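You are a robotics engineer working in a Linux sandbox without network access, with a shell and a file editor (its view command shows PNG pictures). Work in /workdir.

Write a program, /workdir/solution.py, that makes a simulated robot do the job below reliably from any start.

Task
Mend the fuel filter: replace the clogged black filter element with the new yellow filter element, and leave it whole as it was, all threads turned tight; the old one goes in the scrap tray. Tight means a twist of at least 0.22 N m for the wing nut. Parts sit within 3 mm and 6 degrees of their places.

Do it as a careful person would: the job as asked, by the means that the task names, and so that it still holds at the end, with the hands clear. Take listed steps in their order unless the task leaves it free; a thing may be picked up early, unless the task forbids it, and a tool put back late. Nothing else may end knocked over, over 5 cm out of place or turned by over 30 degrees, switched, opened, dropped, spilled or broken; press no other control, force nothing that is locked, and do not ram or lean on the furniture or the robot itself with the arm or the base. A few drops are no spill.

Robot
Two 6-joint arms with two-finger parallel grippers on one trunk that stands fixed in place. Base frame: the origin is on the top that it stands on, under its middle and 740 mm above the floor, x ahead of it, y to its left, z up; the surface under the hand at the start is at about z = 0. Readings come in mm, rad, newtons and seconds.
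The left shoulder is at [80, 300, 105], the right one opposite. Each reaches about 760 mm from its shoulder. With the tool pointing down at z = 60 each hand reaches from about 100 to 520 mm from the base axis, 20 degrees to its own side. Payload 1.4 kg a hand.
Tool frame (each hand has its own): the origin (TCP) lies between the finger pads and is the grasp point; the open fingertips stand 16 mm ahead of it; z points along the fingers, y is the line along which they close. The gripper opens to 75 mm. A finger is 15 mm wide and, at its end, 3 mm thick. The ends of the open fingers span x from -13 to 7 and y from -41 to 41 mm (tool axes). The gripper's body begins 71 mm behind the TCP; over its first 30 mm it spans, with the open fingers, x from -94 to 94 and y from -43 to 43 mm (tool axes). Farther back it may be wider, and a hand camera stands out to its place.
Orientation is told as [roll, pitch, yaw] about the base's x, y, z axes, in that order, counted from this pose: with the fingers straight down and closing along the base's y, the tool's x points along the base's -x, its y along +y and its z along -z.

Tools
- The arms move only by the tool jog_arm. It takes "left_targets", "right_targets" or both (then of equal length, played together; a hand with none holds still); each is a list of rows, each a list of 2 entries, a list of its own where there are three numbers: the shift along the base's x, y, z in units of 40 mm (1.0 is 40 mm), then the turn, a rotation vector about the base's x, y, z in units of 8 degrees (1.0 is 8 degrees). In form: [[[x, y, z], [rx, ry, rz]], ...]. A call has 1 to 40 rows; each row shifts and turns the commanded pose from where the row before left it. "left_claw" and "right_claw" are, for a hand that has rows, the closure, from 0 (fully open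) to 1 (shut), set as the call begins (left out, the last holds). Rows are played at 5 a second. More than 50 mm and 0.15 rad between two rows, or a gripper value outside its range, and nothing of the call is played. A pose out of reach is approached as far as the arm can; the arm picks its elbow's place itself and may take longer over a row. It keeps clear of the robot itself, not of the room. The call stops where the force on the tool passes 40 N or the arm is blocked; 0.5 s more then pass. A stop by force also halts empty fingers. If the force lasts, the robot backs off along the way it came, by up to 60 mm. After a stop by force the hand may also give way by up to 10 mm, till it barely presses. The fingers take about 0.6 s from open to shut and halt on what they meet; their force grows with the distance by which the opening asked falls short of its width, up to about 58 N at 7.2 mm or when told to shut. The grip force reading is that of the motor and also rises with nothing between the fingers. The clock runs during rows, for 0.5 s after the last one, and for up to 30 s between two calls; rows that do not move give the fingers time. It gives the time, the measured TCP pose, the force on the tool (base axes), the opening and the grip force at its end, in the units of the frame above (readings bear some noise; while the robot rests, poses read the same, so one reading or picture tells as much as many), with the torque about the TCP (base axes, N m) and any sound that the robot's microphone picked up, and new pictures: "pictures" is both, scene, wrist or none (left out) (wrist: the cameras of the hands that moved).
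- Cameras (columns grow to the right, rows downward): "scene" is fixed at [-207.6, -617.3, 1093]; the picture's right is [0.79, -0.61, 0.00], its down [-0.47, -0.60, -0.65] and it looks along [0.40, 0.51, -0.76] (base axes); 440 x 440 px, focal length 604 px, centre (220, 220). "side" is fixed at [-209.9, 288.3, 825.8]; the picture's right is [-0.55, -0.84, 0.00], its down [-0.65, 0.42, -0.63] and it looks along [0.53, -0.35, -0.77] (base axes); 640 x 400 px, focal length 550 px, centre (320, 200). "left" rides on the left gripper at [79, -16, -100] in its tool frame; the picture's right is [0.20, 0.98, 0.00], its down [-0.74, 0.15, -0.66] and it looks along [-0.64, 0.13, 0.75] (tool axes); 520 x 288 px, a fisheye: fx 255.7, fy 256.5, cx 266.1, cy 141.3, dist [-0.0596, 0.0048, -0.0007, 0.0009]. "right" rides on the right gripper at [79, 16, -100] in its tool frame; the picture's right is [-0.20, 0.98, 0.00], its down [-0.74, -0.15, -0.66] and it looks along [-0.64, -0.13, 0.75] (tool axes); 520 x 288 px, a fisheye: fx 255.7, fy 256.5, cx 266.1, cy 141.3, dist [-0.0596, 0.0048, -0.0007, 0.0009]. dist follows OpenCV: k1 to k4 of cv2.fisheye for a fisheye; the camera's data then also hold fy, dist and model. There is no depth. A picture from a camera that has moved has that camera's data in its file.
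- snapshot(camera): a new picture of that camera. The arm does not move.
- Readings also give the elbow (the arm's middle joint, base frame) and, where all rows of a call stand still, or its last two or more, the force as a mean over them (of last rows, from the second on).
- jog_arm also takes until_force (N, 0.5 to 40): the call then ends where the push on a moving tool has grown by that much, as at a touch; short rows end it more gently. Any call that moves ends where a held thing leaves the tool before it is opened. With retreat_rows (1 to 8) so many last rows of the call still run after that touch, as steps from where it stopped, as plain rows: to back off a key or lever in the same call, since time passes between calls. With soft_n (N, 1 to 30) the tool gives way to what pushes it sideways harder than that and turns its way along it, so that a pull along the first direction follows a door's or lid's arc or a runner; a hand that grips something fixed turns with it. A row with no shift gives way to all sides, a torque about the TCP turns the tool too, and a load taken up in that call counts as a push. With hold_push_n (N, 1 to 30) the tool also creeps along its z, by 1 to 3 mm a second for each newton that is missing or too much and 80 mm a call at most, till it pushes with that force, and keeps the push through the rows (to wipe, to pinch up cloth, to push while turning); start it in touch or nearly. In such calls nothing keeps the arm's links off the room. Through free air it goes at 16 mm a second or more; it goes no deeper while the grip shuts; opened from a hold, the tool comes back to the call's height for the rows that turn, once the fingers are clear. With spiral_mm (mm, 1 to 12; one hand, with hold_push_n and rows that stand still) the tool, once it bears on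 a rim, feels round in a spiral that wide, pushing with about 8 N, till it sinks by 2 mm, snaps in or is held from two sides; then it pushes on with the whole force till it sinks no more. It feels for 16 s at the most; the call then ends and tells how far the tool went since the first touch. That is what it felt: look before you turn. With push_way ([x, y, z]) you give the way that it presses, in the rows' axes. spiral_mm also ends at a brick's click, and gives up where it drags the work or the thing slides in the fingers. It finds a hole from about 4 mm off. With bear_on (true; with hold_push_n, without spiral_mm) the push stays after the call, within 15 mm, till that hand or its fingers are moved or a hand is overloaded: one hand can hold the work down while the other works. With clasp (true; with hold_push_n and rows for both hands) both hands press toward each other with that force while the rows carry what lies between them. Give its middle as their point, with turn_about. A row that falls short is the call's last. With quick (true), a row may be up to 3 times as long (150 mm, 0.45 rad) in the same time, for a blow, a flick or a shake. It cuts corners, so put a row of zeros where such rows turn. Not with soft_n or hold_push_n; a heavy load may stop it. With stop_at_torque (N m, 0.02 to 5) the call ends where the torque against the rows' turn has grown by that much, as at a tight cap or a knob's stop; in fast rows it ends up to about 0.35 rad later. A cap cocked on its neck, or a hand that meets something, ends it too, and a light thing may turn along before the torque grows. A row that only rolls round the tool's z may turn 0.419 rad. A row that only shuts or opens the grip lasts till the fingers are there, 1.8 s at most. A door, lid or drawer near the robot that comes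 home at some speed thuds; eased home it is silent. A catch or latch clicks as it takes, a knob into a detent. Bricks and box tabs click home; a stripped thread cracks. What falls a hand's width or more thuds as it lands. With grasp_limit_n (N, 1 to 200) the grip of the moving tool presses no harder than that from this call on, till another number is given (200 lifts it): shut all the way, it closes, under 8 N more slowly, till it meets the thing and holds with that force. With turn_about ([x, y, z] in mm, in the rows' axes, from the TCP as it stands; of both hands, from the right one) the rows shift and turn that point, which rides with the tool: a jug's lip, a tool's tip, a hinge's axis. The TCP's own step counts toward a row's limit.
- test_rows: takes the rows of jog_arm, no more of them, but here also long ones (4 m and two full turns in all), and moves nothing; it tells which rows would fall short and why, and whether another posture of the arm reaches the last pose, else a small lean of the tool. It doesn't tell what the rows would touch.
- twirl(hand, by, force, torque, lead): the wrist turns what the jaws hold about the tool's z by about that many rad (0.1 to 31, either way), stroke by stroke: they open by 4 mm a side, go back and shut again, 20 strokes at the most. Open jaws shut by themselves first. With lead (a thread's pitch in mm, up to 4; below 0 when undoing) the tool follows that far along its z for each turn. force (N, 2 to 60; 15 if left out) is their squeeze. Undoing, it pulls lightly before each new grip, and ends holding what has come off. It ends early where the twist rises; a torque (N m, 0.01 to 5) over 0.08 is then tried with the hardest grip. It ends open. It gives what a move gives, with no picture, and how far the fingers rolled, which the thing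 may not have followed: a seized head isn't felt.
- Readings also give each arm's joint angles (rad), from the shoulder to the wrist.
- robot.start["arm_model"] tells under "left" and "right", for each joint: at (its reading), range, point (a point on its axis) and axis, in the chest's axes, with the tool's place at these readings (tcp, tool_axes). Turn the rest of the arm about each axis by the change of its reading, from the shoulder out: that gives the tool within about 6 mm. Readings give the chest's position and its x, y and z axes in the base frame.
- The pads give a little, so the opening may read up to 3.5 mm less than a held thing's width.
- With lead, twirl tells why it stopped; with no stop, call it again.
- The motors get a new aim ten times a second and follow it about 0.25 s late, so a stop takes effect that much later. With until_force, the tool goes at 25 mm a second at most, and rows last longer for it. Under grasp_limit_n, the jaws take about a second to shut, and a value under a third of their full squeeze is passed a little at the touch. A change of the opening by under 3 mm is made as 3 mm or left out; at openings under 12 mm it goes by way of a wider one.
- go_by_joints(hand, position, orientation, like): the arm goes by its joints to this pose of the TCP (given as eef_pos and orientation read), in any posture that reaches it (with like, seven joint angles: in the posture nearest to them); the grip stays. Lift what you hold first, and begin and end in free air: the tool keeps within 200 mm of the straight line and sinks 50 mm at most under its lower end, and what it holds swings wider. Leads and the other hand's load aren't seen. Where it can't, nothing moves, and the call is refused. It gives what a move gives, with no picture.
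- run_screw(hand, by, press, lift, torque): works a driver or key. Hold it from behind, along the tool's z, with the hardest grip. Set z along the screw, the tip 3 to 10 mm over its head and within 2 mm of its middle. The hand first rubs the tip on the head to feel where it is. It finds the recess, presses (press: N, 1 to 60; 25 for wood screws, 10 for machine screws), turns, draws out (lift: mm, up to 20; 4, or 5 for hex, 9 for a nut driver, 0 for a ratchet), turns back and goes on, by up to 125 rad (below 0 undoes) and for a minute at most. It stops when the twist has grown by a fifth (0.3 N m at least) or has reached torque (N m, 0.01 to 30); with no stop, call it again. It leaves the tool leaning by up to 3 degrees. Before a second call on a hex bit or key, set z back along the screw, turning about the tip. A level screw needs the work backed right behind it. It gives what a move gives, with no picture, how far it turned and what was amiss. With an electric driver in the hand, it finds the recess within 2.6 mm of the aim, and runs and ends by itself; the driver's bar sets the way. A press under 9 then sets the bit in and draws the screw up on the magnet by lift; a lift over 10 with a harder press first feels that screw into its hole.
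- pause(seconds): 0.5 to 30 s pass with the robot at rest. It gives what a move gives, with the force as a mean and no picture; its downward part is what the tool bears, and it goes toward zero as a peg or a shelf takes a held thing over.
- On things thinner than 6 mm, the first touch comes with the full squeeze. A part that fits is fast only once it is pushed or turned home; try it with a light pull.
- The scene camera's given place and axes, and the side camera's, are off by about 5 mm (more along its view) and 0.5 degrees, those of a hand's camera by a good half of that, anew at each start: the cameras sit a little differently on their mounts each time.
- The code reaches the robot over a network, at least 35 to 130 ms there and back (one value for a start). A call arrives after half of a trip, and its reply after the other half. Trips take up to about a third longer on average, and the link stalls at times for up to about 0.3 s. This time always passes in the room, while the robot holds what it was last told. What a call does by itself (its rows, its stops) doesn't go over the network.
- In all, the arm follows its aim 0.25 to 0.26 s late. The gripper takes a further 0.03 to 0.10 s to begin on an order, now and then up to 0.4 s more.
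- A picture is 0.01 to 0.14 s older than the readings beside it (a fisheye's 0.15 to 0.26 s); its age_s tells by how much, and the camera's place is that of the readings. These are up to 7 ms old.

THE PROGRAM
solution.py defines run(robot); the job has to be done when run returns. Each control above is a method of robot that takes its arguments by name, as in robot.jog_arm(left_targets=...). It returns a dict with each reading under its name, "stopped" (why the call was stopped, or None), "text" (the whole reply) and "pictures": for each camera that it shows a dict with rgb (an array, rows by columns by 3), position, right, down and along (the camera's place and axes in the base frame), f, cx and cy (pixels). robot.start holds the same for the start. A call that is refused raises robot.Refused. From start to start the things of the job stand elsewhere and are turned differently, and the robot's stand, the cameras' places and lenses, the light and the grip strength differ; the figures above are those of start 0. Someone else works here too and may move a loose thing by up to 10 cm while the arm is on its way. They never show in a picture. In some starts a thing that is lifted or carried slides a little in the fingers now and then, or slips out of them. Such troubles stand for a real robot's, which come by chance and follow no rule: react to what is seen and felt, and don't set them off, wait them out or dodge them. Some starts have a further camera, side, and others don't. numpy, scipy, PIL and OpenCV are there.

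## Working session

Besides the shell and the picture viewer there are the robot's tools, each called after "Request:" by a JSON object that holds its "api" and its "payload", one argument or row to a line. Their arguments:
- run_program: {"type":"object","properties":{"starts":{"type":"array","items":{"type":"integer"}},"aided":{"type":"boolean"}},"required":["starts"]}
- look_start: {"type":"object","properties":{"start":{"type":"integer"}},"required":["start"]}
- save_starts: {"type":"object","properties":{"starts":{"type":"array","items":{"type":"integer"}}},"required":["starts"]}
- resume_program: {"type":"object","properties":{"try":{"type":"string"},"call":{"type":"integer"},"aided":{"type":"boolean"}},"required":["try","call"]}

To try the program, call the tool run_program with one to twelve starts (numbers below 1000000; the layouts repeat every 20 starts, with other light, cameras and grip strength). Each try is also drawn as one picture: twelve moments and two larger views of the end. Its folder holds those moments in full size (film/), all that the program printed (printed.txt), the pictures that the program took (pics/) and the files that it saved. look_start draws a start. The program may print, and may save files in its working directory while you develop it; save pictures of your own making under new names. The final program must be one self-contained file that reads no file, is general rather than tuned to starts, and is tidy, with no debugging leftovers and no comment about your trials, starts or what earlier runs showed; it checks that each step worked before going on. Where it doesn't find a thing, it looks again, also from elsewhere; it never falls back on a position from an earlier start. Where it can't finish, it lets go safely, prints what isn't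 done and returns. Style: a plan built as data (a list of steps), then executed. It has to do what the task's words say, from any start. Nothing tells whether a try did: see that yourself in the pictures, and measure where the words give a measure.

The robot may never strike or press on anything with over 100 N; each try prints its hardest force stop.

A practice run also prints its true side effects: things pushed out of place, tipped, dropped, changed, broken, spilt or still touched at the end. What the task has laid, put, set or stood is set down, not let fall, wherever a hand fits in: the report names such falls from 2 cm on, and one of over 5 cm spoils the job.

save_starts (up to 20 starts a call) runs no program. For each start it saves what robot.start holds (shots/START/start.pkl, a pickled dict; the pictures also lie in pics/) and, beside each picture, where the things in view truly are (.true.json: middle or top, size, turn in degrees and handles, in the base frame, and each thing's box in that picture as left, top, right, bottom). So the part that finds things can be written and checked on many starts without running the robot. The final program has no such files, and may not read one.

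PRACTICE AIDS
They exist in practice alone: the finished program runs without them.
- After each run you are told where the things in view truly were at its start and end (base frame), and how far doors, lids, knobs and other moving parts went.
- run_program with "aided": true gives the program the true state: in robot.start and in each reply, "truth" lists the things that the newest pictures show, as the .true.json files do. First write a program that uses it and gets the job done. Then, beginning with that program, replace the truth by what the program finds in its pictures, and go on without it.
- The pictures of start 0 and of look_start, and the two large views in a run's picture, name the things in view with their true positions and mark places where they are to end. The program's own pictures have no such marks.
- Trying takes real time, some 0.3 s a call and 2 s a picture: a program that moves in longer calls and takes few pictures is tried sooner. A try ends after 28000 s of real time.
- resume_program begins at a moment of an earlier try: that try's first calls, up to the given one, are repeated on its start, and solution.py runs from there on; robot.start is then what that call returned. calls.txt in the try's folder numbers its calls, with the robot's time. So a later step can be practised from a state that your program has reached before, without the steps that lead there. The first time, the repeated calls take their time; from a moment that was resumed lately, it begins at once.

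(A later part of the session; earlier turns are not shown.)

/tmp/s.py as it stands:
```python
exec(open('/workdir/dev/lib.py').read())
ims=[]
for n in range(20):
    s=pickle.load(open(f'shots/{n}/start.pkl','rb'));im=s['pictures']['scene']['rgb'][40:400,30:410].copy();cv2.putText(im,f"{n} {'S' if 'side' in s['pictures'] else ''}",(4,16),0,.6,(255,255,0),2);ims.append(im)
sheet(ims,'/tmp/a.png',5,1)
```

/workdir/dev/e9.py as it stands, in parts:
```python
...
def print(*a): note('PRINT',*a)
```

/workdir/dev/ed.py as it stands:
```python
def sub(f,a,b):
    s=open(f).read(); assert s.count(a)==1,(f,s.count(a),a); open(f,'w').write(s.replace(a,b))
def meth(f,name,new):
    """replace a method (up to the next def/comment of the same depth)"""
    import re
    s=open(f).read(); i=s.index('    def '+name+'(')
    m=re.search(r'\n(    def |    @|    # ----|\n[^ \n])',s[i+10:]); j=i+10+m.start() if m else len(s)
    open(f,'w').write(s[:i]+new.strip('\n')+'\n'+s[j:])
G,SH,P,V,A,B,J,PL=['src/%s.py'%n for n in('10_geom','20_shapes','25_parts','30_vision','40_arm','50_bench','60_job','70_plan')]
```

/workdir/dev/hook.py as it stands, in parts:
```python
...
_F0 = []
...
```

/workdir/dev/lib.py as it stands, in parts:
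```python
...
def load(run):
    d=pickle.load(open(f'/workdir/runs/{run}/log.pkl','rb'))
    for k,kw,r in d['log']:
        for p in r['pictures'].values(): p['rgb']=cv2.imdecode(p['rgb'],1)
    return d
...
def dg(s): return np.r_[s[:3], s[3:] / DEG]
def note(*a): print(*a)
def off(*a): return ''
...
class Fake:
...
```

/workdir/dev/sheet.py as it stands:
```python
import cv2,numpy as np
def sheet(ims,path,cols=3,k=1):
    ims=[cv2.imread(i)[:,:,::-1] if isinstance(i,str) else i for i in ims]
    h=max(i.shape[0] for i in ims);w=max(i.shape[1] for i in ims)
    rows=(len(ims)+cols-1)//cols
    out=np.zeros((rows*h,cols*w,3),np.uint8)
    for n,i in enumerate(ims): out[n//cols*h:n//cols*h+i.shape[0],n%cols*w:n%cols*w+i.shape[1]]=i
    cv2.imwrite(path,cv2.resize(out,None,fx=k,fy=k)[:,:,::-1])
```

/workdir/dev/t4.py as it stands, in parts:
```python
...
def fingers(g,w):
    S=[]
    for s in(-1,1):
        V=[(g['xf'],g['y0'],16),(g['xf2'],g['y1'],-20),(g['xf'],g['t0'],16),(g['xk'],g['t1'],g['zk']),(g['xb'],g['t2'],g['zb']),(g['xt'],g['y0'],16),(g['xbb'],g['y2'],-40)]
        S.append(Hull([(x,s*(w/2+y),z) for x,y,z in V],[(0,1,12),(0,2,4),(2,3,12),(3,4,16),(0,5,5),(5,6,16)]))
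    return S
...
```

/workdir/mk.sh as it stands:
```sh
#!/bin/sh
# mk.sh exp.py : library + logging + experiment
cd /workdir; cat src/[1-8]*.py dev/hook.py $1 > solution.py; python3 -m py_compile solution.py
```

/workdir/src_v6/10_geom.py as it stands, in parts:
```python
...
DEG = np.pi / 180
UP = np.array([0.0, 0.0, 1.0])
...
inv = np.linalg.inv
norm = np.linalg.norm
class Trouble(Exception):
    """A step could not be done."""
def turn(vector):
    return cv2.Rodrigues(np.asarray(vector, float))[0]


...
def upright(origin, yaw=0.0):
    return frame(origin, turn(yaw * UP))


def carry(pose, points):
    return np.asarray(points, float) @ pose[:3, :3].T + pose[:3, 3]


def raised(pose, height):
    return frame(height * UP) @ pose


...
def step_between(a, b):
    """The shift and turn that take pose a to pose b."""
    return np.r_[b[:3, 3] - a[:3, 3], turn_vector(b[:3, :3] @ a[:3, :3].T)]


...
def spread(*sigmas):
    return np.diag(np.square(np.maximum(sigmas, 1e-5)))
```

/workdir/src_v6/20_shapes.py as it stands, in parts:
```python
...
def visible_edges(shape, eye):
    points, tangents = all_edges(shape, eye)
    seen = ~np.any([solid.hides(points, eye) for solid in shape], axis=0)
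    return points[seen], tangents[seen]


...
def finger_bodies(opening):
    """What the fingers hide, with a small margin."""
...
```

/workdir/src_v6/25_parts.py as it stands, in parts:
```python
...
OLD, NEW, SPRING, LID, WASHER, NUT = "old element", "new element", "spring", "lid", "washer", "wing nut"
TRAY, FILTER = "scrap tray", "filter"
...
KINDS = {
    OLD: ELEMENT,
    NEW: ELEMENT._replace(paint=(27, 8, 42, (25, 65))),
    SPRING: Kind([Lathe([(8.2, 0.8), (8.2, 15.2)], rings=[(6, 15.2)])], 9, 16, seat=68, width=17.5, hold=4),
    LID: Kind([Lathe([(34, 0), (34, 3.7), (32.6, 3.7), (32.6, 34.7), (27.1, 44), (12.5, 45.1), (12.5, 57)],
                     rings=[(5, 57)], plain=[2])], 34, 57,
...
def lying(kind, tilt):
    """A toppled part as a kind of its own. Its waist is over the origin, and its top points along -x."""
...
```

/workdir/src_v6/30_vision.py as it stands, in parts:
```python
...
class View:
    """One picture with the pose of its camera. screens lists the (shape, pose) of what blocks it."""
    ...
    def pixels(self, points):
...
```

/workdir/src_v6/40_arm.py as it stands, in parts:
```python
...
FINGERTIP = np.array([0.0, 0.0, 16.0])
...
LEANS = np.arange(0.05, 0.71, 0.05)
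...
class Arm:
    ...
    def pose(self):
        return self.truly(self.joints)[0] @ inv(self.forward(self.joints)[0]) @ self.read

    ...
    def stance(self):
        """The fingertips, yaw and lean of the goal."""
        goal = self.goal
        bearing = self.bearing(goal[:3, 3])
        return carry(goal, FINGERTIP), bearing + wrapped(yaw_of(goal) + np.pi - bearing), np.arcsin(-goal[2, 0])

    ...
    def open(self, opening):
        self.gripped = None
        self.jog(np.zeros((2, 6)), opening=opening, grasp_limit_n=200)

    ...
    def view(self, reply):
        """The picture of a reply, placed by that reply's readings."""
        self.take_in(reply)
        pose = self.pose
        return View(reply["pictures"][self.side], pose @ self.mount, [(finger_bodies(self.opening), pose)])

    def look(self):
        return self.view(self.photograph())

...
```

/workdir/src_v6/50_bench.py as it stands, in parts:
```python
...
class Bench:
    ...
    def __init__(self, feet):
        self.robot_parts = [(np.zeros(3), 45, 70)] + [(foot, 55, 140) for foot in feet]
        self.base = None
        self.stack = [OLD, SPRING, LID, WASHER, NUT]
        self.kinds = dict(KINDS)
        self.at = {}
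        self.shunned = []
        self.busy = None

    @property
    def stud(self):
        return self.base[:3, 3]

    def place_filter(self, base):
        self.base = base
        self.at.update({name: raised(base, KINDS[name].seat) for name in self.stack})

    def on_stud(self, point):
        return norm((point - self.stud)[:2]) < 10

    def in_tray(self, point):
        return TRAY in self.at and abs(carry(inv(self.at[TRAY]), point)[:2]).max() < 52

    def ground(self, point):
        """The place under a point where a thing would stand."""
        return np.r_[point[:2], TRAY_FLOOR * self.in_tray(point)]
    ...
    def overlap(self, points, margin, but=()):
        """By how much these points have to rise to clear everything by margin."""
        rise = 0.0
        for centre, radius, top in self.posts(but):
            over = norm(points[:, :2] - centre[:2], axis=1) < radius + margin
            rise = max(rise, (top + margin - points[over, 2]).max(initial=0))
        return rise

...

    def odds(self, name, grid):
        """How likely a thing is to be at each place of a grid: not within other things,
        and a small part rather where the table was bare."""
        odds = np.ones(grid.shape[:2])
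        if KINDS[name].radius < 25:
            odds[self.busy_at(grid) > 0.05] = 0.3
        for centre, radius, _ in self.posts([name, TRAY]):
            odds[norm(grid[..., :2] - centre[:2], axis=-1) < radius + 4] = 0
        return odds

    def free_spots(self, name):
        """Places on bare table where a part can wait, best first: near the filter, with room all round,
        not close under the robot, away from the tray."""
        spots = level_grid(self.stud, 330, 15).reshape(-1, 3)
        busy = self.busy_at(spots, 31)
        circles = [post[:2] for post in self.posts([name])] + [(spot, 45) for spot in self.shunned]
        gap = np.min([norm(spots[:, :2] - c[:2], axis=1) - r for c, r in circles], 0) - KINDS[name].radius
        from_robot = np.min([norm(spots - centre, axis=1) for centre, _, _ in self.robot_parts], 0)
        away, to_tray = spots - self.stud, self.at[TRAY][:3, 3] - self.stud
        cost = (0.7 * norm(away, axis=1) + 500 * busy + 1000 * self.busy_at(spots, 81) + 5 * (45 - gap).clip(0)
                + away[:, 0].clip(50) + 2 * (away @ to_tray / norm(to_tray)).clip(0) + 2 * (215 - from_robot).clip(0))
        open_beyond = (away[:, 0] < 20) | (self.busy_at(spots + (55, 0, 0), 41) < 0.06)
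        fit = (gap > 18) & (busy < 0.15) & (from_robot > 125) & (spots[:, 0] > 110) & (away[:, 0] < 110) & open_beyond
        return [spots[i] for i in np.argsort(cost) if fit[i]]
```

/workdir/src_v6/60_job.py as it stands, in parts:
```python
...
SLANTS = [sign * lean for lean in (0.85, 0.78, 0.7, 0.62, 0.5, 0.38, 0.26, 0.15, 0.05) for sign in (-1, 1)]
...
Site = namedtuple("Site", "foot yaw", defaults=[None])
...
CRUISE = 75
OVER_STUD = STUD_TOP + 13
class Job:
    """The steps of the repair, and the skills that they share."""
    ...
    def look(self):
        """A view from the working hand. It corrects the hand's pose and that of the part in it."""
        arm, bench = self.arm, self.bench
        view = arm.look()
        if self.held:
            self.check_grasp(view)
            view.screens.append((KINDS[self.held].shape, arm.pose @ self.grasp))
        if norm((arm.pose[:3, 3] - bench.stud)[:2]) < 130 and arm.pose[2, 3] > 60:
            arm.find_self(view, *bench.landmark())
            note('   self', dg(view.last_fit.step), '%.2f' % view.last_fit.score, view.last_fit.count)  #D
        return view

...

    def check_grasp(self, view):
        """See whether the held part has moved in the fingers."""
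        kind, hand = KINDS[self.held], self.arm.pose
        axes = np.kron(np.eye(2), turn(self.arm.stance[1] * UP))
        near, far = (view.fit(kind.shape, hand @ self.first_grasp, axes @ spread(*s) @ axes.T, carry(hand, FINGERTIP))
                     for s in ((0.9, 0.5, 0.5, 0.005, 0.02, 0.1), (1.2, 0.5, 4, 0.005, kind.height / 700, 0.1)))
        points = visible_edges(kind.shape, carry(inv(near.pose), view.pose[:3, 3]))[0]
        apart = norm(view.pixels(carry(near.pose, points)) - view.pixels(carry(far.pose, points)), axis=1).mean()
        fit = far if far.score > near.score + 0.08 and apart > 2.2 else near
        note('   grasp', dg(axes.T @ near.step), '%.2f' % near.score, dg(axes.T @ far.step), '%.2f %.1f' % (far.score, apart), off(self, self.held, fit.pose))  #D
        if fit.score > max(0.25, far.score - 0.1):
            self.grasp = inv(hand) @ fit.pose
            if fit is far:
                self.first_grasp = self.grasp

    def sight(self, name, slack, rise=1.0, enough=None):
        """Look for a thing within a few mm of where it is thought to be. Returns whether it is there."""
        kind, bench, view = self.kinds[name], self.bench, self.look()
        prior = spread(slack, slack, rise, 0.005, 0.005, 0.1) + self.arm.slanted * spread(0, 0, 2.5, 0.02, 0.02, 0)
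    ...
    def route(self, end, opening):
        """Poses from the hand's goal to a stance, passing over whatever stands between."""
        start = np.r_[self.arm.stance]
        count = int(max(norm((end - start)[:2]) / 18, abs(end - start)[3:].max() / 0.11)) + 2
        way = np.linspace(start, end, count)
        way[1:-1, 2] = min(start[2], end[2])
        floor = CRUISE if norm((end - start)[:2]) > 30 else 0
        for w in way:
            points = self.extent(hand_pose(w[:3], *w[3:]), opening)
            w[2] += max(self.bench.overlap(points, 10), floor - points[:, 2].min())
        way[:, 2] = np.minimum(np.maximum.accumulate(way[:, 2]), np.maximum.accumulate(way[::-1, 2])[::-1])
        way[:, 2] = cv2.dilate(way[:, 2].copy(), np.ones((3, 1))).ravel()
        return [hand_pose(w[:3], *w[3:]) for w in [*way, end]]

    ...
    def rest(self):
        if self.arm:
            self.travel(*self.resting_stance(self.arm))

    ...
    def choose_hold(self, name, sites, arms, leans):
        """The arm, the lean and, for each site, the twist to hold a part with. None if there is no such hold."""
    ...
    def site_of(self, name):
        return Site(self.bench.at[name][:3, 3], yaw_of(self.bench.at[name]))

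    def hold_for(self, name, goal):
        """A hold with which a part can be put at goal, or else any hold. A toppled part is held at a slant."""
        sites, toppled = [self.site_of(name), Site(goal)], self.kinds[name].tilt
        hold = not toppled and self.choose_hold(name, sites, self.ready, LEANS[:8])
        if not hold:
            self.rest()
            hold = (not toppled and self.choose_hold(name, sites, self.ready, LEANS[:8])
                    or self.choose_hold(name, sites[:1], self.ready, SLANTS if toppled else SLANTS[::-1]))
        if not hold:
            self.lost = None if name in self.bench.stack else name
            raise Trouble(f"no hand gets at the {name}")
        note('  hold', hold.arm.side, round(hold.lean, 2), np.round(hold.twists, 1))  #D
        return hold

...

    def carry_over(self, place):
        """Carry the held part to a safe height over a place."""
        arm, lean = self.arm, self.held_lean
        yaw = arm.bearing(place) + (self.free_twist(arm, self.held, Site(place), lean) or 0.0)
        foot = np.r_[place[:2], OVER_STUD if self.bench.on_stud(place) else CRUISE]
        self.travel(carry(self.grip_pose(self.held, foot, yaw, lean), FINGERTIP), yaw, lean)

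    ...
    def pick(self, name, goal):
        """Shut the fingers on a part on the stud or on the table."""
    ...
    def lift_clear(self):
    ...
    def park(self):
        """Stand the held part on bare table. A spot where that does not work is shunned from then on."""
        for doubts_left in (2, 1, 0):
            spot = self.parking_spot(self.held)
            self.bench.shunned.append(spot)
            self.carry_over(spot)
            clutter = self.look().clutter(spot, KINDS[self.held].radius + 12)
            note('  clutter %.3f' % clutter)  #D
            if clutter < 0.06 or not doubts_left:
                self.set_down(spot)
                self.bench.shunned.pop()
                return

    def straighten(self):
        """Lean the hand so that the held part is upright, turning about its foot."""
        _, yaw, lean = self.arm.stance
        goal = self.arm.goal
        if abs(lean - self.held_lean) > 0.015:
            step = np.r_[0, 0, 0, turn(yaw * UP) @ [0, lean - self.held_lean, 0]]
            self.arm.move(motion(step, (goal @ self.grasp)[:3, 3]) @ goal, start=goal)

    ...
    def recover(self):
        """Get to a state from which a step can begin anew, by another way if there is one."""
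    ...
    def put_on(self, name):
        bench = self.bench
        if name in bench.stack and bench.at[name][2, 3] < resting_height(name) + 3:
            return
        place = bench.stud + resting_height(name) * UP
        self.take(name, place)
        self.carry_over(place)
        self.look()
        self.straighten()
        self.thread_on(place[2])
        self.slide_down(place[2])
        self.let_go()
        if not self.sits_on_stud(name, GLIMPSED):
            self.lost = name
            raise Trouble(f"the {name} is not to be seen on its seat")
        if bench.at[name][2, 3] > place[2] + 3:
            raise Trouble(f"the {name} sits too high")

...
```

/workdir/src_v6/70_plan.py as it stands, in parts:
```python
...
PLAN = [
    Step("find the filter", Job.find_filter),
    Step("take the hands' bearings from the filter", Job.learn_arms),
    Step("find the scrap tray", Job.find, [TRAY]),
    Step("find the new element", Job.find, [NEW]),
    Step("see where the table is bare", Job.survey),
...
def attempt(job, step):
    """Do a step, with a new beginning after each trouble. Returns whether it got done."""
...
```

View /tmp/a.png

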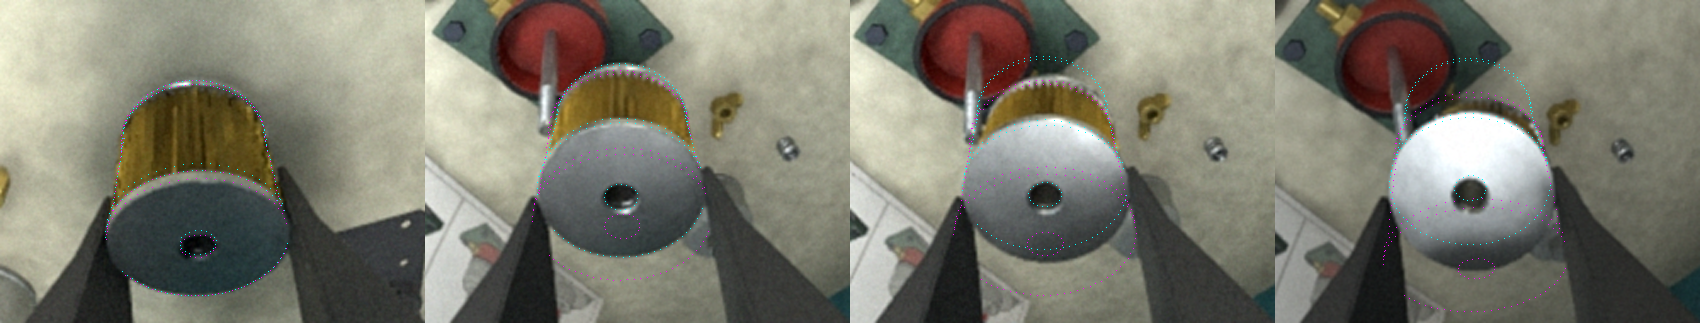

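```bash
cd /workdir && python - <<'E'
exec(open('dev/ed.py').read())
s=open(J).read();i=s.index('    def check_grasp');print(s[i:i+1500])
meth(J,'check_grasp','''
    def check_grasp(self, view):
        """See whether the held part has moved in the fingers."""
        kind, hand = KINDS[self.held], self.arm.pose
        axes = np.kron(np.eye(2), turn(self.arm.stance[1] * UP))
        firm, loose = spread(0.9, 0.5, 0.5, 0.005, 0.02, 0.1), spread(1.2, 0.5, 4, 0.005, kind.height / 700, 0.1)
        near, *slid = (view.fit(kind.shape, raised(hand @ self.first_grasp, -slide), axes @ prior @ axes.T,
                                carry(hand, FINGERTIP)) for slide, prior in ((0, firm), (0, loose), (self.leeway, loose)))
        far = max(slid, key=lambda fit: fit.score)
        points = visible_edges(kind.shape, carry(inv(near.pose), view.pose[:3, 3]))[0]
        apart = norm(view.pixels(carry(near.pose, points)) - view.pixels(carry(far.pose, points)), axis=1).mean()
        fit = far if far.score > near.score + 0.08 and apart > 2.2 else near
        if fit.score > max(0.25, far.score - 0.1):
            self.grasp = inv(hand) @ fit.pose
            if fit is far:
                self.first_grasp = self.grasp
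        note('   grasp', dg(axes.T @ near.step), '%.2f' % near.score, dg(axes.T @ step_between(near.pose, far.pose)), '%.2f %.1f' % (far.score, apart), 'SLID' * (fit is far), off(self, self.held, fit.pose))  #D
''')
sub(J,'''    @property
    def held_foot(self):''','''    @property
    def leeway(self):
        """The slide to allow for: most of what the fingers have of the held part."""
        if not self.held:
            return 0.0
        return 0.7 * np.clip(KINDS[self.held].height - carry(inv(self.grasp), FINGERTIP)[2], 0, 20)

    @property
    def held_foot(self):''')
sub(J,"max(self.bench.overlap(points, 10), floor","max(self.bench.overlap(points - self.leeway * UP, 10), floor")
sub(J,'''    def carry_over(self, place):
        """Carry the held part to a safe height over a place."""''','''    def carry_over(self, place, spare=0.0):
        """Carry the held part to a safe height over a place."""''')
sub(J,"OVER_STUD if self.bench.on_stud(place) else CRUISE]","spare + (OVER_STUD if self.bench.on_stud(place) else CRUISE)]")
sub(J,'''        self.carry_over(place)
        self.look()
        self.straighten()''','''        for spare in (self.leeway, 0.0):
            self.carry_over(place, spare)
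            self.look()
        self.straighten()''')
E
cat > dev/t24.py <<'E'
# the new grasp check on all logged grasp pictures: how often does the deep start win, and rightly so?
exec(open('/workdir/dev/lib.py').read())
from multiprocessing import Pool
cv2.setNumThreads(1)
def one(run):
    d=load(run);out=[];F=d['fits']
    for a,b in zip(F,F[1:]):
        if a['call']==b['call'] and a['pivot'] is not None and a['name'] in KINDS and a['name']==b['name'] and abs(b['prior'][2,2]-16)<1e-6:
            side,p=list(d['log'][a['call']][2]['pictures'].items())[0]
            v=View(p,a['cam'],[(finger_bodies(d['log'][a['call']][2][side+'_gripper_width']),a['hand'])]);k=KINDS[a['name']]
            lee=0.7*np.clip(k.height-carry(inv(a['pose0']),a['pivot'])[2],0,20)
            f=v.fit(k.shape,raised(a['pose0'],-lee),b['prior'],a['pivot'])
            out.append((run,a['call'],a['name'],round(a['score'],2),round(b['score'],2),round(f.score,2),(b['pose']-a['pose'])[2,3].round(1),(f.pose-a['pose'])[2,3].round(1)))
    return out
runs=[f.split('/')[1] for f in sorted(glob.glob('runs/0[23]*/log.pkl'))][-70:]
with Pool(os.cpu_count()) as P: R=sum(P.map(one,runs),[])
print(len(R))
for r in R:
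    if r[5]>r[3]+0.02 and r[5]>r[4] and abs(r[7]-r[6])>1.5: print(*r)
E
nproc; time python dev/t24.py
```

```text
    def check_grasp(self, view):
        """See whether the held part has moved in the fingers."""
        kind, hand = KINDS[self.held], self.arm.pose
        axes = np.kron(np.eye(2), turn(self.arm.stance[1] * UP))
        near, far = (view.fit(kind.shape, hand @ self.first_grasp, axes @ spread(*s) @ axes.T, carry(hand, FINGERTIP))
                     for s in ((0.9, 0.5, 0.5, 0.005, 0.02, 0.1), (1.2, 0.5, 4, 0.005, kind.height / 700, 0.1)))
        points = visible_edges(kind.shape, carry(inv(near.pose), view.pose[:3, 3]))[0]
        apart = norm(view.pixels(carry(near.pose, points)) - view.pixels(carry(far.pose, points)), axis=1).mean()
        fit = far if far.score > near.score + 0.08 and apart > 2.2 else near
        note('   grasp', dg(axes.T @ near.step), '%.2f' % near.score, dg(axes.T @ far.step), '%.2f %.1f' % (far.score, apart), off(self, self.held, fit.pose))  #D
        if fit.score > max(0.25, far.score - 0.1):
            self.grasp = inv(hand) @ fit.pose
            if fit is far:
                self.first_grasp = self.grasp

    def sight(self, name, slack, rise=1.0, enough=None):
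        """Look for a thing within a few mm of where it is thought to be. Returns whether it is there."""
        kind, bench, view = self.kinds[name], self.bench, self.look()
        prior = spread(slack, slack, rise, 0.005, 0.005, 0.1) + self.arm.slanted * spread(0, 0, 2.5, 0.02, 0.02, 0)
        fits = [view.fit(kind.shape, bench.at[name] @ upright((0, 0, 0), yaw), prior, scre
2
2460
022_start45 224 spring 0.31 0.35 0.38 0.9 -3.1
022_start47 236 spring 0.3 0.34 0.35 -0.1 -2.8
022_start48 233 spring 0.44 0.42 0.49 -1.0 -3.4
022_start48 237 spring 0.36 0.37 0.44 -1.3 -3.0
022_start51 289 spring 0.52 0.56 0.58 1.1 -0.8
025_start58 234 spring 0.33 0.29 0.36 -3.0 -1.4
026_start56 386 spring 0.37 0.42 0.44 -0.4 -2.6
027_start54 570 spring 0.38 0.38 0.43 -1.3 -3.0
027_start59 263 spring 0.34 0.33 0.37 -0.0 -1.8
036_start122 283 spring 0.34 0.32 0.41 1.0 -1.7
036_start129 483 spring 0.32 0.35 0.37 2.6 -1.7
038_start131 413 spring 0.46 0.45 0.51 0.2 -1.6
038_start133 406 spring 0.27 0.3 0.33 1.6 -8.5
real	0m45.117s
user	1m21.036s
sys	0m1.618s
```

```bash
cd /workdir && python - <<'E'
exec(open('dev/ed.py').read())
sub(J,'''        near, *slid = (view.fit(kind.shape, raised(hand @ self.first_grasp, -slide), axes @ prior @ axes.T,
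                                carry(hand, FINGERTIP)) for slide, prior in ((0, firm), (0, loose), (self.leeway, loose)))
        far = max(slid, key=lambda fit: fit.score)
''','''        near, far, deep = (
            view.fit(kind.shape, raised(hand @ self.first_grasp, -slide), axes @ prior @ axes.T, carry(hand, FINGERTIP))
            for slide, prior in ((0, firm), (0, loose), (self.leeway, loose)))
        if deep.score > far.score + 0.08:
            far = deep
''')
E
cat > dev/t25.py <<'E'
exec(open('/workdir/dev/lib.py').read())
import time
st=pickle.load(open('dev/st133.pkl','rb'));d=load('038_start133')
job=Job(Fake(d['start']));b=job.bench
b.base,b.busy=st['base'],st['busy'];b.stack=[]
for a,v in zip(job.arms,st['arms']): a.errors,a.doubt,a.mount=v
job.ready=[a for s in st['ready'] for a in job.arms if a.side==s];job.arm=job.ready[0]
o=b.stud-[253,-38,0];print(o)
b.at={TRAY:st['at'][TRAY],OLD:st['at'][OLD],NUT:upright(o+[221,97,0],0.4),WASHER:upright(o+[300,80,0]),LID:upright(o+[294,172,0]),SPRING:upright(o+[205,170,0])}
b.kinds[NEW]=lying(KINDS[NEW],90*DEG)
for yaw in (-10,0,13,25):
    b.at[NEW]=upright(o+[266,105,0],yaw*DEG)
    for gone in ([],[NUT],[WASHER],[LID],[NUT,WASHER,LID]):
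        keep=dict(b.at)
        for g in gone: b.at.pop(g)
        t=time.time();h=job.choose_hold(NEW,[job.site_of(NEW)],job.ready,SLANTS);b.at=keep
        print(yaw,gone,h and (h.arm.side,h.lean,np.round(h.twists,2)),round(time.time()-t,1))
E
python dev/t25.py; grep -n "lost" src/*.py
```

```text
[ 0.73 -0.11  0.  ]
-10 [] None 0.0
-10 ['wing nut'] None 0.0
-10 ['washer'] None 0.0
-10 ['lid'] ('left', 0.38, array([0.58])) 0.1
-10 ['wing nut', 'washer', 'lid'] ('left', 0.38, array([0.58])) 0.1
0 [] None 0.0
0 ['wing nut'] None 0.0
0 ['washer'] None 0.0
0 ['lid'] ('left', 0.38, array([0.76])) 0.1
0 ['wing nut', 'washer', 'lid'] ('left', 0.38, array([0.76])) 0.1
13 [] None 0.0
13 ['wing nut'] None 0.0
13 ['washer'] None 0.0
13 ['lid'] ('right', 0.7, array([-0.87])) 0.1
13 ['wing nut', 'washer', 'lid'] ('right', 0.78, array([-0.87])) 0.1
25 [] ('left', -0.15, array([-1.95])) 0.1
25 ['wing nut'] ('left', -0.15, array([-1.95])) 0.1
25 ['washer'] ('left', -0.15, array([-1.95])) 0.1
25 ['lid'] ('right', 0.5, array([-0.66])) 0.1
25 ['wing nut', 'washer', 'lid'] ('right', 0.5, array([-0.66])) 0.1
src/60_job.py:34:        self.arm = self.heading_for = self.held = self.lost = self.grasp = self.first_grasp = None
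src/60_job.py:290:            self.lost = None if name in self.bench.stack else name
src/60_job.py:472:            self.lost = name
src/60_job.py:645:                self.bench.at[name], self.held, self.lost = upright(pose[:3, 3], yaw_of(pose)), None, name
src/60_job.py:661:        if self.lost:
src/60_job.py:662:            self.retrieve(self.lost)
src/60_job.py:663:            self.lost = None
src/60_job.py:759:            self.lost = name
src/70_plan.py:42:            job.lost = None
```

```bash
cd /workdir && python - <<'E'
exec(open('dev/ed.py').read())
meth(J,'hold_for','''
    def any_hold(self, name):
        """A hold on a part where it is, or None. A toppled part is held at a slant."""
        leans = SLANTS if self.kinds[name].tilt else SLANTS[::-1]
        return self.choose_hold(name, [self.site_of(name)], self.ready, leans)

    def hold_for(self, name, goal):
        """A hold with which a part can be put at goal, or else any hold, for which room is made if need be."""
        sites, standing = [self.site_of(name), Site(goal)], not self.kinds[name].tilt
        hold = standing and self.choose_hold(name, sites, self.ready, LEANS[:8])
        if not hold:
            self.rest()
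            self.make_room(name)
            hold = standing and self.choose_hold(name, sites, self.ready, LEANS[:8]) or self.any_hold(name)
        if not hold:
            self.lost = None if name in self.bench.stack else name
            raise Trouble(f"no hand gets at the {name}")
        note('  hold', hold.arm.side, round(hold.lean, 2), np.round(hold.twists, 1))  #D
        return hold
''')
sub(J,'''    def straighten(self):''','''    def make_room(self, name):
        """Move the loose parts round a part farther off, one by one, till a hand gets at it."""
        for other in self.bench.neighbours(name):
            if not self.any_hold(name) and self.any_hold(other):
                note('  make room', name, other)  #D
                self.bench.shunned.append((self.site_of(name).foot, 90))
                self.pick(other, self.site_of(other).foot)
                self.lift_clear()
                self.park()
                self.rest()

    def straighten(self):''')
sub(J,"self.bench.shunned.append(spot)","self.bench.shunned.append((spot, 45))")
sub(B,"[(spot, 45) for spot in self.shunned]","self.shunned")
sub(B,'''    def odds(self''','''    def neighbours(self, name):
        """The loose parts that may keep a hand from a part, the nearest and tallest first."""
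        room = {other: norm((pose - self.at[name])[:2, 3]) - self.kinds[other].radius - self.kinds[other].height
                for other, pose in self.at.items() if other not in (name, *self.stack) and not self.in_tray(pose[:3, 3])}
        return [other for other in sorted(room, key=room.get) if room[other] < 70]

    def odds(self''')
E
grep -l "slipped" runs/0[123]*/printed.txt; ls -d runs/0[23]* | wc -l; for r in $(grep -l "slipped" runs/0[23]*/out.txt); do echo $r; grep -B2 -A1 "slipped" $r | cut -c1-150|head -8;  grep "locate" $r | tail -n +3 | head -5; done
cat > dev/e12.py <<E

# rig: go on from the fall in 037_start133
import base64
_st = _pk.loads(base64.b64decode("$(python -c "
import pickle,base64,numpy as np
st=pickle.load(open('dev/st133.pkl','rb'));st['busy']=st['busy'].astype(np.float16);print(base64.b64encode(pickle.dumps(st)).decode())")"))
def main(robot):
    pics = {}
    for c in ('scene', 'side', 'left', 'right'): pics.update(robot.snapshot(camera=c)['pictures'])
    robot.start = dict(robot.start, pictures=pics, arm_model=_st['model'])
    _F0[:] = [dict(centre=[253, -38, 73], yaw=-94)]
    job = Job(robot); b = job.bench
    b.base, b.busy, b.stack, job.cameras = _st['base'], _st['busy'].astype(np.float32), [], _st['cameras']
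    for a, v in zip(job.arms, _st['arms']): a.errors, a.doubt, a.mount = v
    job.ready = [a for s in _st['ready'] for a in job.arms if a.side == s]; job.arm = job.arms[1]
    o = b.stud - [253, -38, 0]
    b.at = {TRAY: _st['at'][TRAY], OLD: _st['at'][OLD], NUT: upright(o + [222, 97, 0], 22 * DEG), WASHER: upright(o + [300, 80, 0]), LID: upright(o + [294, 171, 0]), SPRING: upright(o + [205, 170, 0])}
    job.held, job.grasp, job.first_grasp = NEW, _st['grasp'], _st['grasp']
    if job.arm.opening > 50: job.arm.gripped = job.arm.opening
    else: job.recover()
    for step in PLAN[11:]:
        note('STEP', step.words)
        if not attempt(job, step): print('Not done', step.words); return
    print('Done')
E
./mk.sh dev/e12.py
```

```text
runs/021_start0/printed.txt
runs/021_start11/printed.txt
runs/021_start2/printed.txt
runs/021_start4/printed.txt
runs/022_start45/printed.txt
runs/022_start46/printed.txt
runs/022_start52/printed.txt
runs/026_start57/printed.txt
runs/029_start68/printed.txt
runs/029_start78/printed.txt
runs/030_start101/printed.txt
runs/037_start131/printed.txt
runs/037_start133/printed.txt
112
runs/021_start0/out.txt
[157] DROP wing nut [-65.74  57.93  74.35]
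[161] LANDED ([204.0, 124.0, 8.0], 155.0, 127)
[161] TROUBLE a part slipped out of the fingers
[164]    self [ 0.35 -0.56  1.57 -0.16  0.06  0.05] 0.57 339
[174]   locate wing nut False
[185]   locate wing nut False
[209]   locate wing nut False
[233]   locate wing nut False
[247]   locate wing nut False
runs/021_start11/out.txt
[158]    >> ['heard: thud']
[161] LANDED ([234.0, -65.0, 9.0], -104.0, 88)
[161] TROUBLE a part slipped out of the fingers
[164]    self [ 0.58 -0.4  -0.46 -0.11 -0.07 -0.02] 0.60 288
--
[240] DROP washer [ -2.2   51.94 109.16]
[244] LANDED ([253.0, 135.0, 4.0], 47.0, 180)
[244] TROUBLE a part slipped out of the fingers
[174]   locate wing nut False
[187]   locate wing nut False
[208]   locate wing nut False
[232]   locate wing nut err [-1.3 -2.1  1.5] tilt 0/88
[257]   locate washer err [-1.9  1.1  0. ] tilt 0/180
runs/021_start2/out.txt
[170] DROP wing nut [ -5.96  47.5  113.05]
[174] LANDED ([181.0, 93.0, 9.0], 26.0, 90)
[174] TROUBLE a part slipped out of the fingers
[178]    self [ 1.24  0.18  1.08 -0.41 -0.26  0.13] 0.52 438
--
[254] DROP lid [-3.61 69.61 91.67]
[258] LANDED ([247.0, 243.0, 29.0], -116.0, 0)
[258] TROUBLE a part slipped out of the fingers
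[188]   locate wing nut False
[201]   locate wing nut False
[225]   locate wing nut err [6.1 2.4 1.5] tilt 0/90
[271]   locate lid False
[284]   locate lid False
runs/021_start4/out.txt
[167] DROP wing nut [-20.4   80.84  76.46]
[171] LANDED ([228.0, 1.0, 10.0], 74.0, 0)
[171] TROUBLE a part slipped out of the fingers
[185]    cand [218.89  16.59] 1.56 [0.52 0.55 0.59 0.58 0.6  0.6  0.61]
--
[200]    >> ['heard: thud']
[203] LANDED ([175.0, -80.0, 4.0], -70.0, 0)
[203] TROUBLE a part slipped out of the fingers
[185]   locate wing nut err [-1.9  1.6  0.5] tilt 0/0
[216]   locate washer err [-1.8  2.   0. ] tilt 0/0
[243]   locate lid False
[256]   locate lid False
[280]   locate lid False
runs/022_start45/out.txt
[259]    grasp [-0.16  0.05  0.16 -0.06  0.18 -0.96] 0.60 [-0.2   0.04  0.21 -0.06  0.21 -0.88] 0.60 0.1 err [ 0.2 -1.8  0.6] tilt 2/0
[260]    >> ['stopped in row 5 (left hand): the held thing left the tool; the commanded pose is now the measured one']
[260] TROUBLE a part slipped out of the fingers
[273]    cand [144.87  34.91] 1.29 [0.93 0.67 0.55 0.56 0.62 0.67 0.74]
[273]   locate new element err [ 0.5 -1.5 -0. ] tilt 0/0
runs/022_start46/out.txt
[248]   grip old element 52.7 27.3
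[249]    >> ['heard: thud', 'stopped in row 26 (right hand): the held thing left the tool; the commanded pose is now the measured one']
[249] TROUBLE a part slipped out of the fingers
[252]    self [-0.43 -0.58  0.26 -0.03  0.05 -0.01] 0.46 259
runs/022_start52/out.txt
[233]   grip old element 52.7 30.0
[234]    >> ['stopped in row 16 (right hand): the held thing left the tool; the commanded pose is now the measured one']
[234] TROUBLE a part slipped out of the fingers
[237]    self [-0.56  0.12  0.16  0.04  0.04  0.05] 0.44 255
runs/026_start57/out.txt
[330]    grasp [-0.26  0.11 -0.11  0.1  -0.65  0.  ] 0.56 [-0.22  0.11 -0.14  0.1  -0.68  0.08] 0.56 0.1 err [0.3 1.3 1.3] tilt 0/0
[331]    >> ['stopped in row 4 (left hand): the held thing left the tool; the commanded pose is now the measured one']
[331] TROUBLE a part slipped out of the fingers
[344]    cand 0 [255.42 149.5 ] 1.35 [0.47 0.5  0.58 0.62 0.63 0.63 0.66]
[344]   locate new element 0 err [0.6 1.2 0. ] tilt 0/0
runs/027_start42/out.txt
[966]   spot [282.83  99.26   0.  ] 0.05 [0]
[967]    >> ['stopped in row 11 (left hand): the held thing left the tool; the commanded pose is now the measured one']
[967] TROUBLE a part slipped out of the fingers
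[967] PRINT Trouble in 'put the lid on the stud': a part slipped out of the fingers
[980]    cand 137 [386.29 291.34] 0.73 [0.   0.41 0.42 0.58 0.61 0.64 0.7 ]
[700]   locate new element 0 err [ 1.7 -3.8  0. ] tilt 0/0
[813]   locate spring 0 err [-1.1  0.7  0. ] tilt 0/0
[936]   locate lid 0 err [-2.5  0.3 -0.5] tilt 0/0
[980]   locate lid 137 err [0.3 2.5 0.8] tilt 137/137
runs/029_start68/out.txt
[234]   grip lid 24.1 27.2
[235]    >> ['stopped in row 7 (left hand): the held thing left the tool; the commanded pose is now the measured one']
[235] TROUBLE a part slipped out of the fingers
[238]    self [ 0.07  0.14  0.06  0.02 -0.01 -0.01] 0.50 111
[372]   locate new element 0 err [2.5 0.7 0. ] tilt 0/0
runs/029_start78/out.txt
[438]    grasp [ 0.    0.17  0.14  0.06 -0.23 -0.49] 0.53 [-0.04  0.17  0.2   0.06 -0.26 -0.47] 0.53 0.0 err [2.3 1.5 0.7] tilt 1/1
[439]    >> ['stopped in row 4 (left hand): the held thing left the tool; the commanded pose is now the measured one']
[439] TROUBLE a part slipped out of the fingers
[452]    cand 0 [335.71 214.05] 1.24 [0.42 0.44 0.53 0.58 0.62 0.64 0.65]
[452]   locate lid 0 err [ 1.8  2.3 -0.5] tilt 0/0
```

Request:
{"api": "resume_program", "payload": {
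  "try": "037_start133",
  "call": 357,
  "aided": true
}}

```text
start 133: the program ran to its end; ended at 1697 s after 525 calls; force stops 0; side effects: none; picture: runs/040_start133/film.png
truly, at the start (base frame, mm): yellow filter element middle [129.0, 107.0, 25.0], turned 172.0 degrees; filter lid middle [253.0, -38.0, 73.0], turned -94.0 degrees; nylon sealing washer middle [253.0, -38.0, 105.0], turned -94.0 degrees; wing nut middle [253.0, -38.0, 120.0], turned -94.0 degrees; scrap top [227.0, -181.0, 4.0], turned -88.0 degrees; pump barrel middle [312.0, -309.0, 36.0], turned -94.0 degrees; pump barrel middle [267.0, -306.0, 36.0], turned -94.0 degrees; pump barrel middle [222.0, -303.0, 36.0], turned -94.0 degrees; delivery valve middle [308.0, -365.0, 23.0], turned -94.0 degrees; delivery valve middle [263.0, -362.0, 23.0], turned -94.0 degrees; parts board middle [239.0, -382.0, 22.0], turned -94.0 degrees; delivery valve middle [218.0, -359.0, 23.0], turned -94.0 degrees; pump barrel middle [177.0, -300.0, 36.0], turned -94.0 degrees; copper washer middle [305.0, -417.0, 21.0], turned -94.0 degrees; copper washer middle [260.0, -414.0, 21.0], turned -94.0 degrees; delivery valve middle [174.0, -356.0, 23.0], turned -94.0 degrees
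truly, at the end (base frame, mm): filter lid middle [253.0, -37.0, 73.0], turned -85.0 degrees; nylon sealing washer middle [253.0, -37.0, 105.0], turned -144.0 degrees; wing nut middle [253.0, -38.0, 120.0], turned -125.0 degrees; clogged black filter element middle [228.0, -181.0, 29.0], turned -112.0 degrees; scrap top [227.0, -181.0, 4.0], turned -88.0 degrees; pump barrel middle [267.0, -306.0, 36.0], turned -94.0 degrees; pump barrel middle [312.0, -309.0, 36.0], turned -94.0 degrees; pump barrel middle [222.0, -303.0, 36.0], turned -94.0 degrees; delivery valve middle [263.0, -362.0, 23.0], turned -94.0 degrees; delivery valve middle [308.0, -365.0, 23.0], turned -94.0 degrees; delivery valve middle [218.0, -359.0, 23.0], turned -94.0 degrees; parts board middle [239.0, -382.0, 22.0], turned -94.0 degrees; copper washer middle [260.0, -414.0, 21.0], turned -94.0 degrees; pump barrel middle [177.0, -300.0, 36.0], turned -94.0 degrees; copper washer middle [305.0, -417.0, 21.0], turned -94.0 degrees; copper washer middle [215.0, -411.0, 21.0], turned -94.0 degrees
Done
```

```bash
cd /workdir && grep -v "cand\|lowered\|down \|self\|settled\|twist\|stroke" runs/040_start133/out.txt | sed 's/grasp \[[^]]*\]/grasp/' | cut -c1-170 | head -75
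```

```text
[17]   locate new element 0 False
[30]   locate new element 0 False
[49]   locate new element 90 err [-0.3 -0.3 -0. ] tilt 90/90
[49] STEP put the new element on the stud
[50]   make room new element lid
[50]   hold left 0.1 [-0.4 -0.4]
[53]    sight lid [ 1.67  0.39  0.06 -0.03 -0.2  -0.  ] 0.45 313 z 0.06 yaw -52 err [ 0.  -0.3 -0.4] tilt 0/0
[61]    sight lid [ 0.26  0.36 -0.2   0.03 -0.15 -0.02] 0.44 280 z -0.14 yaw -52 err [ 0.3  0.  -0.6] tilt 0/0
[62]   grip lid 24.2 25.3
[64]    grasp 0.47 [ 0.    0.   -0.01 -0.    0.    0.  ] 0.47 0.0  err [-0.   0.9 -0.5] tilt 0/0
[64]   spot [283.73 276.89   0.  ] 0.1 [0]
[66]    grasp 0.51 [ 0.02 -0.   -0.01  0.   -0.02  0.06] 0.51 0.0  err [-0.8  1.6  0.1] tilt 0/1
[66]   clutter 0.000
[78]    grasp 0.54 [ 0.01  0.01  0.01  0.01 -0.02  0.1 ] 0.54 0.1  err [0.5 1.5 0.7] tilt 1/1
[78]    height -1.2
[82]    sight lid [-0.27  0.55 -0.03  0.53 -0.06 -0.02] 0.57 313 z -0.03 yaw -6 err [-0.3  1.1 -0.5] tilt 1/0
[83]   hold left 0.7 [1.]
[89]    sight new element [ 0.9   0.48  0.65 -0.27  1.07 -0.96] 0.50 201 z 0.65 yaw 14 err [1.1 0.4 0.6] tilt 89/90
[99]    sight new element [ 0.16 -0.24  0.11  0.07  0.03 -0.86] 0.56 150 z 0.76 yaw 13 err [ 0.7 -0.   0.8] tilt 90/90
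[100]   grip new element 51.9 26.2
[102]    grasp 0.57 [ 0.03 -0.12 -0.11  0.    0.11 -0.15] 0.57 0.1  err [1.2 0.8 1.1] tilt 90/90
[103]   spot [118.73 126.89   0.  ] -0.88 [1.85]
[106]    grasp 0.63 [-0.    0.    0.    0.   -0.   -0.01] 0.63 0.0  err [-2.3 -1.1  1.2] tilt 1/179
[106]   clutter 0.001
[116]    HELD UP 0.4 10.9 [124.95 129.53  39.43]
[118]    grasp 0.63 [-0.01  0.01 -0.02  0.    0.01  0.01] 0.63 0.0  err [-2.2 -1.6  0.5] tilt 0/179
[122]    sight new element [ 0.2  -0.43 -0.94 -0.28 -0.55  0.01] 0.68 154 z -0.94 yaw 126 err [-2.2 -1.8 -0.9] tilt 1/180
[126]    >> ['right hand would fall short: row 3, 4 (row 3: the arm would meet the other arm; short by 27.0 mm and 0.087 rad; no clear posture reaches the last pose from 
[127]    >> ['right hand would fall short: row 3, 4 (row 3: the arm would meet the other arm; short by 30.0 mm and 0.122 rad; no clear posture reaches the last pose from 
[128]    >> ['right hand would fall short: row 3, 4 (row 3: the arm would meet the other arm; short by 24.0 mm and 0.07 rad; no clear posture reaches the last pose from h
[129]    >> ['right hand would fall short: row 3, 4 (row 3: the arm would meet the other arm; short by 19.0 mm and 0.035 rad; no clear posture reaches the last pose from 
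[131]    >> ['right hand would fall short: row 3, 4 (row 3: the arm would meet the other arm; short by 21.0 mm and 0.07 rad; no clear posture reaches the last pose from h
[132]    >> ['right hand would fall short: row 3, 4 (row 3: the arm would meet the other arm; short by 22.0 mm and 0.087 rad; no clear posture reaches the last pose from 
[133]    >> ['right hand would fall short: row 3, 4 (row 3: the arm would meet the other arm; short by 19.0 mm and 0.052 rad; no clear posture reaches the last pose from 
[134]    >> ['right hand would fall short: row 3, 4 (row 3: the arm would meet the other arm; short by 21.0 mm and 0.105 rad; no clear posture reaches the last pose from 
[135]    >> ['right hand would fall short: row 3, 4 (row 3: the arm would meet the other arm; short by 19.0 mm and 0.035 rad; no clear posture reaches the last pose from 
[137]    >> ['right hand would fall short: row 3, 4 (row 3: the arm would meet the other arm; short by 10.0 mm and 0.035 rad; no clear posture reaches the last pose from 
[138]    >> ['right hand would fall short: row 3, 4 (row 3: the arm would meet the other arm; short by 12.0 mm and 0.052 rad; no clear posture reaches the last pose from 
[139]    >> ['right hand would fall short: row 3, 4 (row 3: the arm would meet the other arm; short by 12.0 mm and 0.035 rad; no clear posture reaches the last pose from 
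[140]    >> ['right hand would fall short: row 3, 4 (row 3: the arm would meet the other arm; short by 12.0 mm and 0.07 rad; no clear posture reaches the last pose from h
[141]    >> ['right hand would fall short: row 3, 4 (row 3: the arm would meet the other arm; short by 13.0 mm and 0.017 rad; no clear posture reaches the last pose from 
[142]    >> ['right hand would fall short: row 3, 4 (row 3: the arm would meet the other arm; short by 13.0 mm and 0.017 rad; no clear posture reaches the last pose from 
[145]   hold left 0.2 [0.8 0. ]
[147]    sight new element [ 2.15  0.46  0.6  -0.19 -0.18 -0.  ] 0.52 221 z -0.35 yaw -25 err [ 0.1 -1.3 -0.3] tilt 0/180
[157]    sight new element [ 0.42  0.07 -0.03 -0.12 -0.47 -0.01] 0.52 223 z -0.37 yaw -25 err [ 0.4 -1.3 -0.4] tilt 0/180
[158]   grip new element 51.9 26.0
[160]    grasp 0.53 [ 0.97 -0.12 -0.44 -0.12 -0.51 -0.47] 0.52 0.5  err [ 1.2 -1.4 -0.1] tilt 1/180
[162]    grasp 0.55 [ 0.01  0.    0.01 -0.   -0.03  0.06] 0.55 0.0  err [ 1.9 -0.9 -1. ] tilt 1/180
[164]    grasp 0.58 [-0.02 -0.01  0.03 -0.01 -0.02  0.02] 0.58 0.0  err [ 1.5 -0.  -0.7] tilt 0/179
[168]    grasp 0.60 [-0.05 -0.01  0.05 -0.   -0.01  0.03] 0.60 0.0  err [-0.  -0.6 -1. ] tilt 0/179
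[168]   miss [ 0.04 -0.38 -0.  ]
[170]   first -7.64 0
[171]   enter -6.44 2.5 [-0.7, 1.3, -1.5] [ 0.34 -0.95 -0.39]
[191]    sight new element [ 0.43 -0.23  0.3  -0.    0.08 -0.  ] 0.55 123 z 18.30 yaw -60 err [   0.5   -1.2 -108.7] tilt 0/179 (old)
[191] STEP put the spring on the stud
[193]   hold left 0.1 [0 0]
[201]    sight spring [ 3.25 -1.43 -0.32  0.04  0.02  0.  ] 0.43 87 z -0.32 yaw -42 err [ 1.7 -1.8 -0.3] tilt 0/0 (old)
[210]    height -1.3
[212]    sight spring [ 0.23 -0.43 -0.03  0.07  0.01 -0.  ] 0.40 87 z -0.03 yaw -42 err [ 2.  -2.2 -0. ] tilt 0/0 (old)
[216]    sight spring [-0.9   0.42 -0.15  0.03 -0.03  0.  ] 0.34 87 z -0.18 yaw -42 err [ 1.  -1.8 -0.2] tilt 0/0 (old)
[217]   grip spring 16.4 26.8
[219]    grasp 0.40 [-0.26 -0.05  0.36 -0.    0.02  0.13] 0.39 0.1  err [ 1.9 -1.5 14.5] tilt 1/0 (old)
[221]    grasp 0.39 [ 1.69  0.28 -2.42 -0.01  0.89 -0.88] 0.51 0.6  err [  47.5 -206.6  143.2] tilt 2/0 (old)
[223]    grasp 0.34 [ 1.5   0.26 -2.43 -0.03  1.06 -0.77] 0.44 0.7  err [  46.5 -204.7  133. ] tilt 0/0 (old)
[227]    grasp 0.34 [ 1.44  0.31 -2.19 -0.04  1.01 -0.9 ] 0.43 0.5  err [  46.3 -205.9  125.6] tilt 1/0 (old)
[227]   miss [ 1.22 -2.05 -0.  ]
[229]    grasp 0.35 [ 1.33  0.28 -2.06 -0.02  0.88 -0.83] 0.45 0.5  err [  47.3 -208.1  125.2] tilt 0/0 (old)
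[229]   miss [ 0.47  0.26 -0.  ]
[231]   first -7.40 0
[232]   enter -6.46 2.5 [0.4, 0.3, -1.2] [-0.08  0.26 -0.52]
[245]    sight spring [-0.39 -0.2  -0.39  0.11 -0.01  0.01] 0.43 76 z 67.61 yaw -60 err [  47.6 -208.2   67.6] tilt 0/0 (old)
[245] STEP put the lid on the stud
[245]   hold left 0.25 [0 0]
[247]    sight lid [-5.65 13.65  0.46 -0.03 -0.04  0.  ] 0.08 311 z 0.43 yaw -6 err [-15.  -51.   -0.1] tilt 0/0 (old)
[259]   locate lid 0 err [-0.9  0.  -0.5] tilt 0/0 (old)
```

Request:
{"api": "resume_program", "payload": {
  "try": "037_start133",
  "call": 349,
  "aided": true
}}

```text
start 133: the program ran to its end; ended at 813 s after 498 calls; force stops 0; side effects: none; picture: runs/041_start133/film.png
truly, at the start (base frame, mm): yellow filter element middle [129.0, 107.0, 25.0], turned 172.0 degrees; filter lid middle [253.0, -38.0, 73.0], turned -94.0 degrees; nylon sealing washer middle [253.0, -38.0, 105.0], turned -94.0 degrees; wing nut middle [253.0, -38.0, 120.0], turned -94.0 degrees; scrap top [227.0, -181.0, 4.0], turned -88.0 degrees; pump barrel middle [312.0, -309.0, 36.0], turned -94.0 degrees; pump barrel middle [267.0, -306.0, 36.0], turned -94.0 degrees; pump barrel middle [222.0, -303.0, 36.0], turned -94.0 degrees; delivery valve middle [308.0, -365.0, 23.0], turned -94.0 degrees; delivery valve middle [263.0, -362.0, 23.0], turned -94.0 degrees; parts board middle [239.0, -382.0, 22.0], turned -94.0 degrees; delivery valve middle [218.0, -359.0, 23.0], turned -94.0 degrees; pump barrel middle [177.0, -300.0, 36.0], turned -94.0 degrees; copper washer middle [305.0, -417.0, 21.0], turned -94.0 degrees; copper washer middle [260.0, -414.0, 21.0], turned -94.0 degrees; delivery valve middle [174.0, -356.0, 23.0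], turned -94.0 degrees
truly, at the end (base frame, mm): yellow filter element middle [152.0, 46.0, 25.0], turned 169.0 degrees; element spring middle [205.0, 170.0, 8.0], turned -74.0 degrees; filter lid middle [294.0, 171.0, 29.0], turned -62.0 degrees; nylon sealing washer middle [300.0, 80.0, 4.0], turned -77.0 degrees; wing nut middle [222.0, 97.0, 10.0], turned -158.0 degrees; clogged black filter element middle [228.0, -181.0, 29.0], turned -112.0 degrees; scrap top [227.0, -181.0, 4.0], turned -88.0 degrees; scrap tray middle [227.0, -181.0, 15.0], turned -88.0 degrees; fuel filter leaflet middle [498.0, -33.0, 133.0], turned -106.0 degrees; pump barrel middle [177.0, -300.0, 36.0], turned -94.0 degrees; pump barrel middle [222.0, -303.0, 36.0], turned -94.0 degrees; pump barrel middle [267.0, -306.0, 36.0], turned -94.0 degrees; pump barrel middle [312.0, -309.0, 36.0], turned -94.0 degrees; delivery valve middle [174.0, -356.0, 23.0], turned -94.0 degrees; delivery valve middle [218.0, -359.0, 23.0], turned -94.0 degrees; parts board middle [239.0, -382.0, 22.0], turned -94.0 degrees
Trouble in 'put the new element on the stud': the hand does not get down to the new element
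Trouble in 'put the new element on the stud': the hand does not get down to the new element
Trouble in 'put the new element on the stud': the hand does not get down to the new element
Trouble in 'put the new element on the stud': the hand does not get down to the new element
Trouble in 'put the new element on the stud': the hand does not get down to the new element
Trouble in 'put the new element on the stud': something is in the way of the right hand
Not done put the new element on the stud
```

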